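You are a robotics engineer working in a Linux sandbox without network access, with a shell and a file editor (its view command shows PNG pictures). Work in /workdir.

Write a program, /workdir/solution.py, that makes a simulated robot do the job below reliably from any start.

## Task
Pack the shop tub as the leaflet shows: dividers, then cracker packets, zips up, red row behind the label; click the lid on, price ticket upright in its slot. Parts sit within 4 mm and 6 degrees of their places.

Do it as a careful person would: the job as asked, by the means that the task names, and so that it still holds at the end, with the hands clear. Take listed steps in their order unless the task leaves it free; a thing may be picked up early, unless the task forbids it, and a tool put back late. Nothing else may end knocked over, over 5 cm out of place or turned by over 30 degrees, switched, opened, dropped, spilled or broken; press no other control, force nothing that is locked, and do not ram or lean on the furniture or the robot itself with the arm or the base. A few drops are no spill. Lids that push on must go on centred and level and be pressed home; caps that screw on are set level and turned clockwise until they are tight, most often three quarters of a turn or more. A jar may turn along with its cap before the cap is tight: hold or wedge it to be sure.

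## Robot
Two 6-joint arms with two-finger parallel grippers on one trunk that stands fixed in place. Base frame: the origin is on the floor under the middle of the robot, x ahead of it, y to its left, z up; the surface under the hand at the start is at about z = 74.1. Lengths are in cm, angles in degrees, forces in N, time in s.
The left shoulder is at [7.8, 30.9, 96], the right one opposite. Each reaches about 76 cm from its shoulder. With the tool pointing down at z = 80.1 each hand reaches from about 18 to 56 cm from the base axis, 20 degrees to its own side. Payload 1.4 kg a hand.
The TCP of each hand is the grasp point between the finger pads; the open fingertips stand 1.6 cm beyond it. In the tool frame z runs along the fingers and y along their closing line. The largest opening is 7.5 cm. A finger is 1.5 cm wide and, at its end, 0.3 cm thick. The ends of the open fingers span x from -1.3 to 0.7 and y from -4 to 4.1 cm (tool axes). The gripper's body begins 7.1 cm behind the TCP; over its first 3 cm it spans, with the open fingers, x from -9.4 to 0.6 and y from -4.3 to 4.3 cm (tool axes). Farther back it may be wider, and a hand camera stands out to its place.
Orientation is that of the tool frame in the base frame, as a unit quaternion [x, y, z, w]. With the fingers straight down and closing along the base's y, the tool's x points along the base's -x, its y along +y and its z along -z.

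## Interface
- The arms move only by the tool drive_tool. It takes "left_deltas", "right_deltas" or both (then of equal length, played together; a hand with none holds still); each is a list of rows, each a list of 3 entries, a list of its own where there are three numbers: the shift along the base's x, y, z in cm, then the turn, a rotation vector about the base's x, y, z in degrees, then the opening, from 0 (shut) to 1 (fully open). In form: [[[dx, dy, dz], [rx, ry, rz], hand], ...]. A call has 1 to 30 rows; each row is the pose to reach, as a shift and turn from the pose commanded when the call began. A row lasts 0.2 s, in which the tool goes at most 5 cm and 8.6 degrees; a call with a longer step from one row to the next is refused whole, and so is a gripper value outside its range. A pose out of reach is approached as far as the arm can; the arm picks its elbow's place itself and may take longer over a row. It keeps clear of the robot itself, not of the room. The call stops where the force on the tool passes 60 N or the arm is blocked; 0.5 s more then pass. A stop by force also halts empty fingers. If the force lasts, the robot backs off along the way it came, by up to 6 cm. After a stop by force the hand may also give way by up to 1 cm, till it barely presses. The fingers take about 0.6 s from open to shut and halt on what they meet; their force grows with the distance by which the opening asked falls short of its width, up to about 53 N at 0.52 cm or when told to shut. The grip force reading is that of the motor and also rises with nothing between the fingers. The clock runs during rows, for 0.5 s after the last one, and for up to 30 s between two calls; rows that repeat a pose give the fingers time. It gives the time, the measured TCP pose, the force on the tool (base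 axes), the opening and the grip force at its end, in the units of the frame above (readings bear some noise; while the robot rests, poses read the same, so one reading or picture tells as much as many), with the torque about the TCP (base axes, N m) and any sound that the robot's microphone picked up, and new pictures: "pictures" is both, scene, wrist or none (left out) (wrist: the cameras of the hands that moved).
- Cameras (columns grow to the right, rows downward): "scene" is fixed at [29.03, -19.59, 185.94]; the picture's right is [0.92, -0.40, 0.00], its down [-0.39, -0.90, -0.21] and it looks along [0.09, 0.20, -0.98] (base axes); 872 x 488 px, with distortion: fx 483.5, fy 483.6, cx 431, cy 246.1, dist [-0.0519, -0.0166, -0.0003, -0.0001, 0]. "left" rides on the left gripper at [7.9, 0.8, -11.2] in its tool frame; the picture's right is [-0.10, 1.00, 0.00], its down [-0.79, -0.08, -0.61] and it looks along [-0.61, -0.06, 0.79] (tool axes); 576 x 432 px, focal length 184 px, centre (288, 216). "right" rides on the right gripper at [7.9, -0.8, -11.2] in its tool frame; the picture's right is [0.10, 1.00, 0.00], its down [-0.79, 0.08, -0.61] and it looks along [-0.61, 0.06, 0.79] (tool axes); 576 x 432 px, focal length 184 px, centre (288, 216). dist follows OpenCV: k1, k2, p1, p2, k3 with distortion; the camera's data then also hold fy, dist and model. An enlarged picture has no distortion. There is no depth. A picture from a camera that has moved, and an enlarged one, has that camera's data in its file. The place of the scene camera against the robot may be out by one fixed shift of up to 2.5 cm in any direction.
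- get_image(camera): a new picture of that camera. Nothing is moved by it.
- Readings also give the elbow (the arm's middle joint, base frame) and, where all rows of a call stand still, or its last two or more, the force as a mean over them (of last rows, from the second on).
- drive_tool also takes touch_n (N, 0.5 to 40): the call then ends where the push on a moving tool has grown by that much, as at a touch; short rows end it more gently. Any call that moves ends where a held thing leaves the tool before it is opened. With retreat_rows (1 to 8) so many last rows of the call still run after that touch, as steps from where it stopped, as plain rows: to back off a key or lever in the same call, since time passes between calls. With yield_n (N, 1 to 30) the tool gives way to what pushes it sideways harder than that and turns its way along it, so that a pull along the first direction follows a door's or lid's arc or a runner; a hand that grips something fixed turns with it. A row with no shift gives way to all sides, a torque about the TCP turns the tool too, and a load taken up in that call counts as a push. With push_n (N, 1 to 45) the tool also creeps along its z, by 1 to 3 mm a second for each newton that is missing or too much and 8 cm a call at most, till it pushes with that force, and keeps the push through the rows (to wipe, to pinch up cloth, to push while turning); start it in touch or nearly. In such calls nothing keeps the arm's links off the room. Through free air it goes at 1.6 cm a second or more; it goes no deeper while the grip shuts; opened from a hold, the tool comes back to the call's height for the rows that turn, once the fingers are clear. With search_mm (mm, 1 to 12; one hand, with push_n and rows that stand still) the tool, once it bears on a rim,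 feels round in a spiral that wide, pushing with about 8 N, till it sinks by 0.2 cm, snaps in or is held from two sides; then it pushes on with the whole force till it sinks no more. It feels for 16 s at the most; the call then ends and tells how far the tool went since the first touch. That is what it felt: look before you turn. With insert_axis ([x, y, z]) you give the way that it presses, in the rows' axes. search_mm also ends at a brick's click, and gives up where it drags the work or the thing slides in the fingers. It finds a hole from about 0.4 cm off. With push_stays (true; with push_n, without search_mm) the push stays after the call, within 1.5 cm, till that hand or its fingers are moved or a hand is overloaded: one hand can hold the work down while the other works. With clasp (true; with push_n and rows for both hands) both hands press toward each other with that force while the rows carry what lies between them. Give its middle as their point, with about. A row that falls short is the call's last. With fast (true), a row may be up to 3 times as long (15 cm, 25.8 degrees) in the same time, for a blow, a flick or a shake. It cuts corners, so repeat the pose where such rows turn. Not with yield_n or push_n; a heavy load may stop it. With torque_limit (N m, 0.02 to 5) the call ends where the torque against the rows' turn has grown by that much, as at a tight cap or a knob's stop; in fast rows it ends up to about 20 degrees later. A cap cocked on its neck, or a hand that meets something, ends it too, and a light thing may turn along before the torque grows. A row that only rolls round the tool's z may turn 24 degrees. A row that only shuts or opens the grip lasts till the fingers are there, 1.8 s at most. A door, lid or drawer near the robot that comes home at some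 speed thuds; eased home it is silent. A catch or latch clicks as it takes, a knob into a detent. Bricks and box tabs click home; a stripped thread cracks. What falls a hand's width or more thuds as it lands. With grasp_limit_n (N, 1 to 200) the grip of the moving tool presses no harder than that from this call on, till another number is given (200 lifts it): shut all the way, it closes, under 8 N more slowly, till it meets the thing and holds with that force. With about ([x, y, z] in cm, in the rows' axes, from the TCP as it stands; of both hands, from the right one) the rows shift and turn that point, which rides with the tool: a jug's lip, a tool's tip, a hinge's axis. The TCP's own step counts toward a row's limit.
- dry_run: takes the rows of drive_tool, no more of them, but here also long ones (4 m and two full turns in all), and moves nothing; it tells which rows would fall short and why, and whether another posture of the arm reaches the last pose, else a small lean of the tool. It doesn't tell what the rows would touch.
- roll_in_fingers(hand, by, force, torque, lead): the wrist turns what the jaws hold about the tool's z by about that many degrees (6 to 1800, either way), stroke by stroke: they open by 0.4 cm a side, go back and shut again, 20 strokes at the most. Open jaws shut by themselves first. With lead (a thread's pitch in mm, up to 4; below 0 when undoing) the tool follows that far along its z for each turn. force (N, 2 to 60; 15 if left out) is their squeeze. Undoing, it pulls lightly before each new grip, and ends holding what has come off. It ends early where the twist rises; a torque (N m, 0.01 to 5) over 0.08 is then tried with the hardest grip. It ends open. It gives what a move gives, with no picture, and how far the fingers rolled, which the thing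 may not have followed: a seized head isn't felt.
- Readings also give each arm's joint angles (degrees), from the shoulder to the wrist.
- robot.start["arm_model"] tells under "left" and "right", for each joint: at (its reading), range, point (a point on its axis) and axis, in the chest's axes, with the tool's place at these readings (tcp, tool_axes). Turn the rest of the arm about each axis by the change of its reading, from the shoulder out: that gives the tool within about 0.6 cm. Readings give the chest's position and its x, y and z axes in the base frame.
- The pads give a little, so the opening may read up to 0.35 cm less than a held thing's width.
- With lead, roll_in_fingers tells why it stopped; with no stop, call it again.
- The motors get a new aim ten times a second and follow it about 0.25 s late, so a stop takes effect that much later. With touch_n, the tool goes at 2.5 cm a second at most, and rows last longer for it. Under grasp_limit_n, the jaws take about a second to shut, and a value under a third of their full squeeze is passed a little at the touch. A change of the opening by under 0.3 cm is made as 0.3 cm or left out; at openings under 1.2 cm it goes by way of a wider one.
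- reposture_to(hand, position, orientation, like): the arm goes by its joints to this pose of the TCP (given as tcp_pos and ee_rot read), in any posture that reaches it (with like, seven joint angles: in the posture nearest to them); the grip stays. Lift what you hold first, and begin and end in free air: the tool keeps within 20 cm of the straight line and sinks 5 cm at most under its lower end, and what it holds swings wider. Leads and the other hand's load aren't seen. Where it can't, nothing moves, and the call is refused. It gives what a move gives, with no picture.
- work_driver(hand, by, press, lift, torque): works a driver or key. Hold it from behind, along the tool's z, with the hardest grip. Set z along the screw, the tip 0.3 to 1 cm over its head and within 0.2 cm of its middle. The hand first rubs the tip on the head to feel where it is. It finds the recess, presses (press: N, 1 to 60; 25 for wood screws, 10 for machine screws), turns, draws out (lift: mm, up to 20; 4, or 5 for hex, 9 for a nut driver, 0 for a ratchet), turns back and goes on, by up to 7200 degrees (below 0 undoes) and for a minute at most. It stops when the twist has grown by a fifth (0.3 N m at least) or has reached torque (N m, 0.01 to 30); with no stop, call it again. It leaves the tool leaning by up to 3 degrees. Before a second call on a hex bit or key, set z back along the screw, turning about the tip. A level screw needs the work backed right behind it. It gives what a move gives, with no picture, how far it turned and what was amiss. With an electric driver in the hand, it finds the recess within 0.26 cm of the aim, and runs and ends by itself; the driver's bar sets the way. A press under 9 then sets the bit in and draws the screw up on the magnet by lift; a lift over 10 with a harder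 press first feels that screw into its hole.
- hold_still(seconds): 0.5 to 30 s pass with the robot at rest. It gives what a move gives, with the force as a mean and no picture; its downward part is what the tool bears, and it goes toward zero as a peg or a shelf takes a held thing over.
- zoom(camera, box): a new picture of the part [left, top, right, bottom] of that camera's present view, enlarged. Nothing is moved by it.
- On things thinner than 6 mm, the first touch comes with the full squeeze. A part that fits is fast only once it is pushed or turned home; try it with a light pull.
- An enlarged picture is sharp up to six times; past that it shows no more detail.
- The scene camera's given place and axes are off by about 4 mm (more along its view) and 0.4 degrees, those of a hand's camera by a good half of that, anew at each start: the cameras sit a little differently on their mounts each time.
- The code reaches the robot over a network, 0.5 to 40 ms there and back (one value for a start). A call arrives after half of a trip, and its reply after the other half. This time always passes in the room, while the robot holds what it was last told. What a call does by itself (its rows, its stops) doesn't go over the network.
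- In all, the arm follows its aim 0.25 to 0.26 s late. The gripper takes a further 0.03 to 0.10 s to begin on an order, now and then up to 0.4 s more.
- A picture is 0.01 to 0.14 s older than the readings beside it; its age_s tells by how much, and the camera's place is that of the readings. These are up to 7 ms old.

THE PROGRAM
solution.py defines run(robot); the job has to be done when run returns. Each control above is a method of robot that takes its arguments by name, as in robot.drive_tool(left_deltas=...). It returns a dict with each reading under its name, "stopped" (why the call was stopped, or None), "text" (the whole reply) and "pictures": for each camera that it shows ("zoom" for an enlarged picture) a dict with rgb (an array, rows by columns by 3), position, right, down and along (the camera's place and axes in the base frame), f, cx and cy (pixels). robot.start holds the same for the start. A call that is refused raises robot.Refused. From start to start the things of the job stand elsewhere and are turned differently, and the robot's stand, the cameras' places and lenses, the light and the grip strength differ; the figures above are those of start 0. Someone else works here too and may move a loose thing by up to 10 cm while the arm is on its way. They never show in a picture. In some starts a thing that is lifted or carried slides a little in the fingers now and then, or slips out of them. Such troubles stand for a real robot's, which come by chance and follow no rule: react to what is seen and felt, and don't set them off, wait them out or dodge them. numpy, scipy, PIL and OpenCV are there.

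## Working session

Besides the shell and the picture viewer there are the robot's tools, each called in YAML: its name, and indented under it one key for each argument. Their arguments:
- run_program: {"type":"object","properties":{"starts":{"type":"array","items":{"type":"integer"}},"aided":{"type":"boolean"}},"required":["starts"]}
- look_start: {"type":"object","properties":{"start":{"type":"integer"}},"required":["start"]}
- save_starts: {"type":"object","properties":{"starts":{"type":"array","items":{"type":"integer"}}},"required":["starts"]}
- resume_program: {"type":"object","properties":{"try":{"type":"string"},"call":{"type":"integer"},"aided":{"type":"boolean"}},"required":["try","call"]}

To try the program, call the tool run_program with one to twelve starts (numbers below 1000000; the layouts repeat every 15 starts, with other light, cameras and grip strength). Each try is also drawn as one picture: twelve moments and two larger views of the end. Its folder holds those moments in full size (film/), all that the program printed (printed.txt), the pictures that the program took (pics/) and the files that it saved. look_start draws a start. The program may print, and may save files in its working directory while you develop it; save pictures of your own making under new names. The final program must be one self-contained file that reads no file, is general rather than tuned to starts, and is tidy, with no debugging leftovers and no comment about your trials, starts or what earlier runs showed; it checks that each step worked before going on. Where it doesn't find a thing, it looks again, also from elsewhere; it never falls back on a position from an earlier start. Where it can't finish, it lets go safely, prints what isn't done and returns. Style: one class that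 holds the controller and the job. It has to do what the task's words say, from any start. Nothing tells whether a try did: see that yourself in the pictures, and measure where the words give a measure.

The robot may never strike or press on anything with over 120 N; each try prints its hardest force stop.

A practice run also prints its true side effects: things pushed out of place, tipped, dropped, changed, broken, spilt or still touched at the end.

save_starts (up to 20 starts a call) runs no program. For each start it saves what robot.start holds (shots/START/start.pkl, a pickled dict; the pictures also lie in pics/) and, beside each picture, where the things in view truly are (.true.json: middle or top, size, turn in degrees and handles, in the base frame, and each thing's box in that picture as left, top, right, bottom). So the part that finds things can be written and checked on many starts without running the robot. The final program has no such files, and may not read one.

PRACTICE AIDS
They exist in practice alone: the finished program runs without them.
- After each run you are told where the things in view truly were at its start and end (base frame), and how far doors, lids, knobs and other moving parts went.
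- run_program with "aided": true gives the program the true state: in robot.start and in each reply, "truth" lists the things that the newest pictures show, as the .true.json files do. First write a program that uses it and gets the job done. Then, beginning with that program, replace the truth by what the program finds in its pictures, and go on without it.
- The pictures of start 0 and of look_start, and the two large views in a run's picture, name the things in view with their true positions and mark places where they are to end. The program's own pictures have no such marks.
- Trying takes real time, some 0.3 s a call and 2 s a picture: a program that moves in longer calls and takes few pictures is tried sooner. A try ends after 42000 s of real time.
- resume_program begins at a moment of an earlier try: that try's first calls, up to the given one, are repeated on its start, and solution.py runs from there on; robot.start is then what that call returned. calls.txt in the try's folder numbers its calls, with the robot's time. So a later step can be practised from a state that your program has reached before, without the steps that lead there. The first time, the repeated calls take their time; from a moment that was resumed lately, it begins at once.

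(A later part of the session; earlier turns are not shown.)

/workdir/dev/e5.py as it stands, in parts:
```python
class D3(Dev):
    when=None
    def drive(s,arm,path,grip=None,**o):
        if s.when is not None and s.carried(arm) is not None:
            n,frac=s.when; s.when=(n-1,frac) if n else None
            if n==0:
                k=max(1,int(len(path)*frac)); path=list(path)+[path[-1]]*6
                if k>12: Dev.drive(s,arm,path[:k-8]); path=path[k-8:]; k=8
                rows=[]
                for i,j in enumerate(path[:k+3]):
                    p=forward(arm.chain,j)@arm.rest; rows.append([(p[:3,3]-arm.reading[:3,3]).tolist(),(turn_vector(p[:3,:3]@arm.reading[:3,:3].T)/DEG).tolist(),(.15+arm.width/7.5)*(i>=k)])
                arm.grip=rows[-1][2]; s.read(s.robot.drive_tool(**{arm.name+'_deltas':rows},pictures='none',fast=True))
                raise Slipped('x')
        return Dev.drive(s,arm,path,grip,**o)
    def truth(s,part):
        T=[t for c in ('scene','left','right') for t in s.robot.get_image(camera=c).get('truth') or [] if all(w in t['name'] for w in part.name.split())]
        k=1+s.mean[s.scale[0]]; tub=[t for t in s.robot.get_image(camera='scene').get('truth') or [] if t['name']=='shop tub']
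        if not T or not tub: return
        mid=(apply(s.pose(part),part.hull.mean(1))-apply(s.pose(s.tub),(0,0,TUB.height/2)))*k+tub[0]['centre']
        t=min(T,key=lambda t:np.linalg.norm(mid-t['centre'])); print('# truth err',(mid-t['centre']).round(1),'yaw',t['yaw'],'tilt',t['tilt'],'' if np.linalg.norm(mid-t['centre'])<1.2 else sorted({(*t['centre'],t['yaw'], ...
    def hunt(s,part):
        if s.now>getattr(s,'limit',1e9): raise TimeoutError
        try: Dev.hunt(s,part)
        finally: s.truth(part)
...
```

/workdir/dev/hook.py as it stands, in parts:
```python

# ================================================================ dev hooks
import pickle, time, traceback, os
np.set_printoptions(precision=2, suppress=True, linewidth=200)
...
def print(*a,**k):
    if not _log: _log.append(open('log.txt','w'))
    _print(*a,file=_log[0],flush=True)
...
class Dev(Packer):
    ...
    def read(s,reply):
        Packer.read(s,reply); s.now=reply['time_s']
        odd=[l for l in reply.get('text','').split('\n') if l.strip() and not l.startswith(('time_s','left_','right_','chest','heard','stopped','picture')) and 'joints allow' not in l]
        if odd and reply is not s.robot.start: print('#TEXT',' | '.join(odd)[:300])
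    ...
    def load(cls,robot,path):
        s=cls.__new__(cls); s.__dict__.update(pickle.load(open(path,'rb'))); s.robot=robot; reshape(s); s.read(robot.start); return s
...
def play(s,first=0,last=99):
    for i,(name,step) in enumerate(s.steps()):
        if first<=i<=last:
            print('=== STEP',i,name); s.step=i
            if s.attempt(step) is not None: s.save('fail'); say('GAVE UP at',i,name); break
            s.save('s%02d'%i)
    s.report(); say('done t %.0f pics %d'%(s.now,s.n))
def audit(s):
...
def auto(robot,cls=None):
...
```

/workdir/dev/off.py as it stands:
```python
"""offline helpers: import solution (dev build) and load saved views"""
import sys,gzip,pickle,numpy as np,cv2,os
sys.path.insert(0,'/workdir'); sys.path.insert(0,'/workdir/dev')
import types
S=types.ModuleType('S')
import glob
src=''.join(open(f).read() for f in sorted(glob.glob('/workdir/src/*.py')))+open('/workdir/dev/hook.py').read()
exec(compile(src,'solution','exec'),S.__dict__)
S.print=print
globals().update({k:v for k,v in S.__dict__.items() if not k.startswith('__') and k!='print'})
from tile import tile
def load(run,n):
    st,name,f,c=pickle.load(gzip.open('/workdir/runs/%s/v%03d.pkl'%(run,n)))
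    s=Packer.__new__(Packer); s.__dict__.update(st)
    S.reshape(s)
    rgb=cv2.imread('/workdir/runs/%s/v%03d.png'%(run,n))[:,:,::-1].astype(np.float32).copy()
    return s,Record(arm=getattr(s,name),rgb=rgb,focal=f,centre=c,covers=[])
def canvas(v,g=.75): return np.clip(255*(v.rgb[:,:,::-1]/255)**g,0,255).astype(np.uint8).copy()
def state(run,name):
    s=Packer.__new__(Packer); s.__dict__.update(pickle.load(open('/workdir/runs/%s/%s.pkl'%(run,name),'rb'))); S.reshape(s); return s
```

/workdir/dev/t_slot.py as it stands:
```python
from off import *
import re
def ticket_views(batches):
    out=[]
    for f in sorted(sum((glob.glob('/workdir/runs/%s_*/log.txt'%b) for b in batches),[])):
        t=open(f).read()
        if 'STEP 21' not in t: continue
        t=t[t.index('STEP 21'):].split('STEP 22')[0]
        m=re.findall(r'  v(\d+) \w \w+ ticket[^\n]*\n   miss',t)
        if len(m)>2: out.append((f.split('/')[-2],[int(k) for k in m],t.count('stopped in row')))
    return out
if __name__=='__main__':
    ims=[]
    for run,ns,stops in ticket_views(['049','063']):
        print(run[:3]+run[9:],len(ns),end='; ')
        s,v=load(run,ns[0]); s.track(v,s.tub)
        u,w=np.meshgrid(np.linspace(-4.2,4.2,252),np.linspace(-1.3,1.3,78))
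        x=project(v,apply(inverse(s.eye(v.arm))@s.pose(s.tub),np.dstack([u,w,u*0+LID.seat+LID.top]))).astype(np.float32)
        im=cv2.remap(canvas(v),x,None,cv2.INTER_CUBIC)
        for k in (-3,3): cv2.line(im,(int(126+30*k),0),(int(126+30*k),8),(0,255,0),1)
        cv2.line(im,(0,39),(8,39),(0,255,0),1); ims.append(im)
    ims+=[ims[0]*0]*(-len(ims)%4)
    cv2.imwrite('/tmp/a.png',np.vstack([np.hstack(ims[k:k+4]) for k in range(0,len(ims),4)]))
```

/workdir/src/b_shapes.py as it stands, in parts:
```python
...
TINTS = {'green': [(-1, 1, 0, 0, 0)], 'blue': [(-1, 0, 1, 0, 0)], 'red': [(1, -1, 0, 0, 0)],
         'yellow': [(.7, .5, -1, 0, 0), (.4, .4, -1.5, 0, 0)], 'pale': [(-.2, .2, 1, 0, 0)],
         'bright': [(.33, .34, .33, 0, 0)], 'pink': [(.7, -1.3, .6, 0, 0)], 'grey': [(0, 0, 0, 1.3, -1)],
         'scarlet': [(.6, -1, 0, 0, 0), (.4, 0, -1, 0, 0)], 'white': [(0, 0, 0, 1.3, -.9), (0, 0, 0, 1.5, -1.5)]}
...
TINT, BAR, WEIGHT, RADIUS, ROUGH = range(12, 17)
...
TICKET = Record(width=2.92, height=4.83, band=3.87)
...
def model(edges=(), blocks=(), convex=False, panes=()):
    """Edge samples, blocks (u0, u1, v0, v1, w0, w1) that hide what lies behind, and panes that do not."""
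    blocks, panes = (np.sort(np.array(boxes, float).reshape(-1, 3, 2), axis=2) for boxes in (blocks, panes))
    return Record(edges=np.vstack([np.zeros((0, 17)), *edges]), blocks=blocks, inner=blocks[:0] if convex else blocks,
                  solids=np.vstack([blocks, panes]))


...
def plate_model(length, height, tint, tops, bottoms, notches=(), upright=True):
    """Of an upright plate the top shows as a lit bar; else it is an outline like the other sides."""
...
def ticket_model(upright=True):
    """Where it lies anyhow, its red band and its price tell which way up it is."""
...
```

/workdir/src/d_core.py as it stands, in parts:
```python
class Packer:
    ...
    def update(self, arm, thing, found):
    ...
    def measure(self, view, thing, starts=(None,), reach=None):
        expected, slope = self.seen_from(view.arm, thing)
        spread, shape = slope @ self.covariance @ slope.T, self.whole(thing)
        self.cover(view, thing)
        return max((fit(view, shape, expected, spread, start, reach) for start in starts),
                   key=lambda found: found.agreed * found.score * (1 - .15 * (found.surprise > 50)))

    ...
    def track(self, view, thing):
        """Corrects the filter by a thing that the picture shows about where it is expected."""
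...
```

```bash
cd /workdir; python3 - <<'EOF'
import json,glob,numpy as np
R=[]
for d in sorted(glob.glob('/workdir/shots/*')):
    D={}
    for f in glob.glob(d+'/pics/*.true.json'):
        T=json.load(open(f)); T=T if isinstance(T,list) else T.get('things',T)
        D.update({t['name']:t['size'] for t in T})
    l=[v for k,v in D.items() if 'lid' in k]; t=[v for k,v in D.items() if 'ticket' in k]
    if l and 'shop tub' in D: k=(D['shop tub'][0]+D['shop tub'][1])/(18.88+11.96); R.append(np.r_[l[0],t[0] if t else [np.nan]*3]/k)
R=np.array(R); print(len(R),np.nanmean(R,0).round(3),np.nanstd(R,0).round(3))
EOF
grep -h "audit.*\(lid\|ticket\)" runs/049*/log.txt | head -24
```

```text
0 nan nan
  audit price ticket [-0.   -0.1  -0.12] yaw 0.0 tilt 3.0
  audit price ticket [ 0.    0.1  -0.09] yaw 1.0 tilt 0.0
  audit price ticket [ 0.    0.1  -0.17] yaw -1.0 tilt 0.0
  audit shop tub lid [ 0.    0.   -0.19] yaw 0.0 tilt 0.0
  audit price ticket [ 0.    0.   -0.12] yaw 0.0 tilt 0.0
  audit price ticket [ 0.    0.   -0.11] yaw 1.0 tilt 0.0
  audit price ticket [-0.1   0.   -0.13] yaw 0.0 tilt 0.0
  audit price ticket [-0.1  -0.   -0.06] yaw 0.0 tilt 0.0
  audit shop tub lid [ 0.    0.   -0.19] yaw 0.0 tilt 0.0
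  audit price ticket [-0.1   0.   -0.05] yaw 0.0 tilt 0.0
  audit price ticket [ 0.1   0.1  -0.16] yaw 0.0 tilt 0.0
  audit price ticket [ 0.    0.   -0.06] yaw 0.0 tilt 0.0<stdin>:10: RuntimeWarning: Mean of empty slice
numpy/lib/_nanfunctions_impl.py:2015: RuntimeWarning: Degrees of freedom <= 0 for slice.
  var = nanvar(a, axis=axis, dtype=dtype, out=out, ddof=ddof,
```

```bash
cd /workdir; ls shots/3 shots/3/pics; cat shots/3/pics/*scene.true.json | head -c 1500; echo; cat shots/3/pics/*left.json; grep -rhi "lid" shots/*/pics/*.true.json | head -c 600; ls runs/063_start95/pics | head -4
```

```text
shots/3:
pics
start.pkl

shots/3/pics:
000_left.json
000_left.png
000_left.true.json
000_right.json
000_right.png
000_right.true.json
000_scene.json
000_scene.png
000_scene.true.json
{"time_s": 0.0, "things": [{"name": "shop tub", "centre": [57.9, 5.0, 78.4], "size": [19.4, 12.3, 9.9], "yaw": -95.0, "tilt": 0, "foot_top_z": [73.4, 83.4], "box": [330, 171, 461, 308]}, {"name": "red cracker packet", "centre": [50.2, -17.9, 78.4], "size": [5.6, 2.1, 8.7], "yaw": -96.0, "tilt": 0, "foot_top_z": [74.0, 82.8], "box": [496, 150, 523, 189]}, {"name": "red cracker packet", "centre": [60.8, -12.0, 78.4], "size": [5.6, 2.1, 8.7], "yaw": -96.0, "tilt": 0, "foot_top_z": [74.0, 82.8], "box": [432, 141, 455, 181]}, {"name": "red cracker packet", "centre": [44.5, -24.4, 78.4], "size": [5.6, 2.1, 8.7], "yaw": -96.0, "tilt": 0, "foot_top_z": [74.0, 82.8], "box": [542, 147, 567, 181]}, {"name": "orange cracker packet", "centre": [46.0, -10.4, 78.4], "size": [5.6, 2.1, 8.7], "yaw": -96.0, "tilt": 0, "foot_top_z": [74.0, 82.8], "box": [498, 194, 518, 225]}, {"name": "orange cracker packet", "centre": [59.3, -26.0, 78.4], "size": [5.6, 2.1, 8.7], "yaw": -96.0, "tilt": 0, "foot_top_z": [74.0,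 82.8], "box": [482, 92, 507, 132]}, {"name": "orange cracker packet", "centre": [55.1, -18.5, 78.4], "size": [5.6, 2.1, 8.7], "yaw": -96.0, "tilt": 0, "foot_top_z": [74.0, 82.8], "box": [477, 134, 501, 173]}, {"name": "green cracker packet", "centre": [55.9, -11.5, 78.4], "size": [5.6, 2.1, 8.7], "yaw": -96.0, "tilt": 0, "foot_top_z": [74.0, 82.8], "box": [452, 158, 475, 197]}, {"name": "green cracker packet", "centre": [45.3, -17.4, 78.4], "size": [5.6, 2.1, 8.7], "yaw": -96.0, "tilt": 0,
{"position": [23.59, 12.07, 109.06], "right": [0.1016, 0.9948, -0.0058], "down": [0.7874, -0.0768, 0.6117], "along": [0.6082, -0.0667, -0.7911], "f": 184.2, "cx": 288.0, "cy": 216.0, "age_s": 0.101}000_left.json
000_left.png
000_right.json
000_right.png
```

```bash
cd /workdir; grep -h "audit.*ticket" runs/*/log.txt | awk '{print $NF}' | sort -n | uniq -c; grep "audit.*ticket" runs/*/log.txt | awk '$NF>2'; grep -h "audit.*packet" runs/0[45]*/log.txt runs/06*/log.txt | awk '{print $NF}' | sort -n | uniq -c | tr '\n' ';'; echo;  grep -h "audit.*divider" runs/0[45]*/log.txt runs/06*/log.txt | awk '{print $NF}' | sort -n | uniq -c | tr '\n' ';'
```

```text
     17 0.0
      2 2.0
      4 3.0
      1 7.0
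      1 12.0
      1 13.0
      1 26.0
      2 90.0
runs/049_start53/log.txt:  audit price ticket [-0.   -0.1  -0.12] yaw 0.0 tilt 3.0
runs/052_start65/log.txt:  audit price ticket [ 0.1  -0.    0.36] yaw 0.0 tilt 12.0
runs/052_start66/log.txt:  audit price ticket [-5.25  2.81 -3.24] yaw 20.0 tilt 90.0
runs/052_start68/log.txt:  audit price ticket [ 0.2  -0.3   0.34] yaw 1.0 tilt 13.0
runs/052_start71/log.txt:  audit price ticket [-3.87  4.   -3.27] yaw 3.0 tilt 90.0
runs/052_start75/log.txt:  audit price ticket [-35.08   3.32 -10.52] yaw -38.0 tilt 26.0
runs/059_start85/log.txt:  audit price ticket [-33.14   3.11 -10.31] yaw 14.0 tilt 3.0
runs/063_start102/log.txt:  audit price ticket [ 0.1   0.1  -0.11] yaw 0.0 tilt 3.0
runs/063_start104/log.txt:  audit price ticket [ 0.1  -0.2  -0.11] yaw 0.0 tilt 7.0
runs/063_start94/log.txt:  audit price ticket [-20.85   4.14 -10.28] yaw 16.0 tilt 3.0
    567 0.0;      1 7.0;      1 9.0;      3 13.0;      3 20.0;      2 21.0;      2 22.0;      1 24.0;      1 25.0;      1 27.0;      1 31.0;      1 33.0;      1 50.0;      1 59.0;      1 89.0;      7 90.0;
    192 0.0;     10 1.0;      8 2.0;      3 20.0;      1 21.0;      2 22.0;      1 25.0;      4 90.0;
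```

```bash
cd /workdir; for f in runs/049_*/log.txt runs/063_*/log.txt runs/059_*/log.txt; do awk '/=== STEP/{s=$3} /^SLIP/{if(s>6&&s<19)sl=s} /grasp_limit_n.: 12/{match($0,/ w [0-9.]+/); print (sl==s?"rec":"norm"), substr($0,RSTART+3,RLENGTH-3)}' $f; done | sort | uniq -c | awk '{printf "%s:%s×%s ",$2,$3,$1}'; echo; for f in runs/049_*/log.txt runs/063_*/log.txt runs/059_*/log.txt; do awk '/=== STEP/{s=$3} /^SLIP/{sl=s} /grasp_limit_n.: 200/{match($0,/ w [0-9.]+/); print (sl==s?"rec":"norm") (s<7?"D":s), substr($0,RSTART+3,RLENGTH-3)}' $f; done | sort | uniq -c | awk '{printf "%s:%s×%s ",$2,$3,$1}'
```

```text
norm:0.0×9 norm:0.02×1 norm:0.03×20 norm:0.04×20 norm:0.05×7 norm:0.06×42 norm:0.07×52 norm:0.08×18 norm:0.09×25 norm:0.1×22 norm:0.11×14 norm:0.12×13 norm:0.13×6 norm:0.14×9 norm:0.15×2 rec:0.0×8 rec:0.02×1 rec:0.03×4 rec:0.04×7 rec:0.06×7 rec:0.07×21 rec:0.08×2 rec:0.09×2 rec:0.1×2 rec:0.11×2 rec:0.12×1 rec:0.13×1 rec:0.14×3 rec:0.15×1 rec:0.18×1 rec:0.24×1 rec:0.26×1 rec:0.63×1 rec:1.56×1 rec:1.89×1 rec:1.94×1 
norm20:1.44×1 norm20:1.5×2 norm20:1.51×2 norm20:1.52×1 norm20:1.55×1 norm20:1.63×3 norm20:1.65×1 norm20:1.67×1 norm20:1.71×1 norm20:1.77×2 norm20:1.78×1 norm20:1.81×1 norm20:1.84×1 norm21:0.07×2 norm21:0.08×4 norm21:0.09×4 norm21:0.1×7 norm21:0.11×2 normD:0.07×9 normD:0.08×15 normD:0.09×18 normD:0.1×51 normD:0.11×33 normD:0.12×21 normD:0.13×11 normD:0.14×2 normD:0.19×1 normD:0.2×1 rec20:1.43×1 rec20:1.46×2 rec20:1.53×1 rec20:1.54×1 rec20:1.55×2 rec20:1.71×1 rec20:1.78×1 rec20:1.81×1 rec20:1.82×1 rec21:0.1×2 rec21:0.11×2 recD:0.09×1 recD:0.1×2 recD:0.11×3 recD:0.12×3 recD:0.27×1 
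```

```bash
cd /workdir; cat dev/held.py; python3 dev/held.py 049 063 059 2>&1 | cut -c1-900 | tail -20; for f in runs/049_*/log.txt runs/063_*/log.txt runs/059_*/log.txt; do awk -v f=$f '/=== STEP/{if(z)print f,s,o; s=$3;o="";z=0} /^SLIP/{o=o" SLIP"} /grasp_limit_n.: 12/{match($0,/ w [0-9.]+/); w=substr($0,RSTART+3,RLENGTH-3); if(o==""&&w+0<.025)z=1; o=o" "w}' $f; done
```

```text
import re,glob,sys,numpy as np,collections
R=collections.defaultdict(list)
for f in sorted(sum((glob.glob('/workdir/runs/%s_*/log.txt'%b) for b in sys.argv[1:]),[])):
    L=open(f).read().split('\n')
    for i,l in enumerate(L):
        m=re.match(r't(\S+) (\w) .* w (\S+) F .*grasp_limit_n\': (12|200)\}',l)
        if not m: continue
        sc=[]
        for k in L[i+1:i+60]:
            if 'grasp_limit' in k or k.startswith(('SLIP','===')) : sc=[];break
            if k.startswith('   miss'): break
            q=re.match(r'  v(\d+) (\w) \w+ (?:\w+ )?(packet|divider|lid|ticket) (\w+) sc (\S+) n (\S+)',k)
            if q: sc.append((q[2],float(q[5]),q[3],q[1]))
        if len(sc)>=3: R[sc[-1][2]].append((float(m[3]),[s[1] for s in sc[-3:]],f.split('/')[-2],sc[-1][3]))
for k,v in R.items():
    w=np.array([x[0] for x in v]); s=np.array([x[1] for x in v])
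    print(k,len(v),'w',np.percentile(w,[0,5,50,95,100]).round(2),'other',np.percentile(s[:,1],[1,3,10,50]).round(2),'own',np.percentile(s[:,2],[1,3,10,50]).round(2))
    for x in sorted(v,key=lambda x:max(x[1][1:]))[:7 if k=='packet' else 3]: print('   ',x)
divider 149 w [0.07 0.07 0.1  0.13 0.27] other [0.66 0.69 0.75 0.84] own [0.73 0.76 0.81 0.91]
    (0.08, [0.67, 0.64, 0.73], '063_start100', '069')
    (0.1, [0.72, 0.7, 0.77], '059_start81', '065')
    (0.12, [0.78, 0.77, 0.8], '049_start63', '050')
packet 237 w [0.03 0.03 0.07 0.14 0.18] other [0.25 0.51 0.65 0.87] own [0.31 0.44 0.58 0.75]
    (0.09, [0.19, 0.08, 0.12], '063_start108', '321')
    (0.07, [0.0, 0.0, 0.18], '063_start94', '291')
    (0.07, [0.36, 0.28, 0.36], '063_start95', '140')
    (0.04, [0.21, 0.23, 0.41], '063_start100', '358')
    (0.06, [0.48, 0.52, 0.6], '049_start60', '153')
    (0.03, [0.53, 0.59, 0.62], '063_start102', '186')
    (0.03, [0.51, 0.6, 0.63], '063_start103', '297')
lid 19 w [1.43 1.44 1.55 1.82 1.84] other [0.5  0.61 0.93 1.  ] own [0.61 0.7  0.83 0.93]
    (1.84, [0.44, 0.44, 0.57], '049_start59', '232')
    (1.53, [1.0, 0.97, 0.91], '063_start99', '375')
    (1.65, [0.95, 0.98, 0.93], '049_start53', '240')
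ticket 14 w [0.07 0.08 0.1  0.11 0.11] other [0.24 0.31 0.47 0.92] own [0.72 0.73 0.79 0.92]
    (0.1, [0.55, 0.56, 0.71], '049_start63', '243')
    (0.08, [0.21, 0.46, 0.86], '049_start56', '245')
    (0.09, [0.41, 0.5, 0.87], '049_start58', '250')
runs/063_start102/log.txt 15  0.0 0.0 SLIP 0.24 SLIP 0.03
runs/063_start103/log.txt 13  0.0 0.0 SLIP 0.07 SLIP 0.03
runs/063_start104/log.txt 13  0.0 0.0 SLIP 0.07 SLIP 0.07
runs/063_start108/log.txt 14  0.0 0.07 SLIP 0.07
runs/063_start108/log.txt 16  0.02 0.09
runs/063_start99/log.txt 10  0.0 0.0 SLIP 0.07
```

```bash
cd /workdir/dev; cat > t_tk.py <<'EOF'
from t_slot import *
width,height,band=TICKET.width,TICKET.height,TICKET.band
M=[ticket_model(),plate_model(width,height,'white',[(-2.7,2.7)],[(-2.7,2.7)]),ticket_model(False)]
e=M[2].edges; M.append(model([e[e[:,TINT]!=list(TINTS).index('bright')]],M[2].blocks))
for run,ns,stops in ticket_views(['049','063','057']):
    out=[]
    for n in (ns[1]-1,ns[1],ns[2]-1,ns[2]):
        o=[]
        s,v=load(run,n); s.track(v,s.tub)
        for m in M:
            s.ticket.shape=m; f=s.measure(v,s.ticket); o.append('%.2f'%f.score)
        out.append(' '.join(o))
    print(run[9:],' | '.join(out))
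EOF
timeout 570 python3 t_tk.py
```

```text
53 0.97 0.97 0.95 0.97 | 0.92 1.00 0.77 0.70 | 0.94 0.97 0.98 0.97 | 0.97 0.97 0.87 0.83
54 0.97 0.97 0.95 0.97 | 0.86 0.86 0.72 0.65 | 0.72 0.84 0.93 0.93 | 0.87 0.91 0.68 0.72
56 0.54 0.98 0.98 0.97 | 0.96 0.84 0.61 0.70 | 0.46 0.76 0.80 0.70 | 0.96 0.82 0.62 0.75
58 0.31 0.75 0.82 0.80 | 0.89 0.81 0.64 0.75 | 0.40 0.67 0.47 0.60 | 0.93 0.88 0.71 0.75
59 0.94 0.99 0.98 1.00 | 0.89 0.96 0.84 0.80 | 0.97 1.00 0.98 0.97 | 1.00 0.94 0.83 0.78
60 0.91 0.97 0.95 1.00 | 1.00 0.94 0.76 0.73 | 0.89 0.97 0.98 1.00 | 1.00 0.96 0.76 0.75
61 0.80 0.95 0.98 0.97 | 0.85 0.94 0.87 0.83 | 0.94 0.94 0.98 0.97 | 0.86 0.88 0.79 0.73
62 0.96 0.96 0.93 0.94 | 0.83 0.74 0.56 0.57 | 0.68 0.68 0.96 0.87 | 1.00 0.51 0.40 0.34
63 0.60 1.00 0.98 0.97 | 0.89 0.87 0.75 0.70 | 0.62 0.79 0.81 0.81 | 0.92 0.81 0.82 0.77
64 0.95 0.95 0.93 0.94 | 1.00 0.95 0.77 0.73 | 0.68 0.76 0.87 0.74 | 1.00 0.98 0.82 0.77
66 0.56 0.68 0.45 0.59 | 0.98 1.00 0.69 0.71 | 0.39 0.66 0.42 0.55 | 0.98 0.90 0.65 0.69
108 0.40 0.42 0.27 0.30 | 0.96 0.92 0.74 0.72 | 0.34 0.48 0.41 0.44 | 1.00 0.95 0.75 0.79
95 0.91 0.94 1.00 1.00 | 0.88 0.84 0.70 0.66 | 0.79 0.32 0.76 0.64 | 0.85 0.84 0.62 0.63
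98 0.94 0.94 0.98 1.00 | 1.00 0.98 0.83 0.79 | 0.89 0.94 1.00 1.00 | 1.00 0.89 0.83 0.76
99 0.54 0.30 0.63 0.34 | 1.00 1.00 0.90 0.86 | 0.70 0.49 0.59 0.53 | 1.00 0.98 0.84 0.84
```

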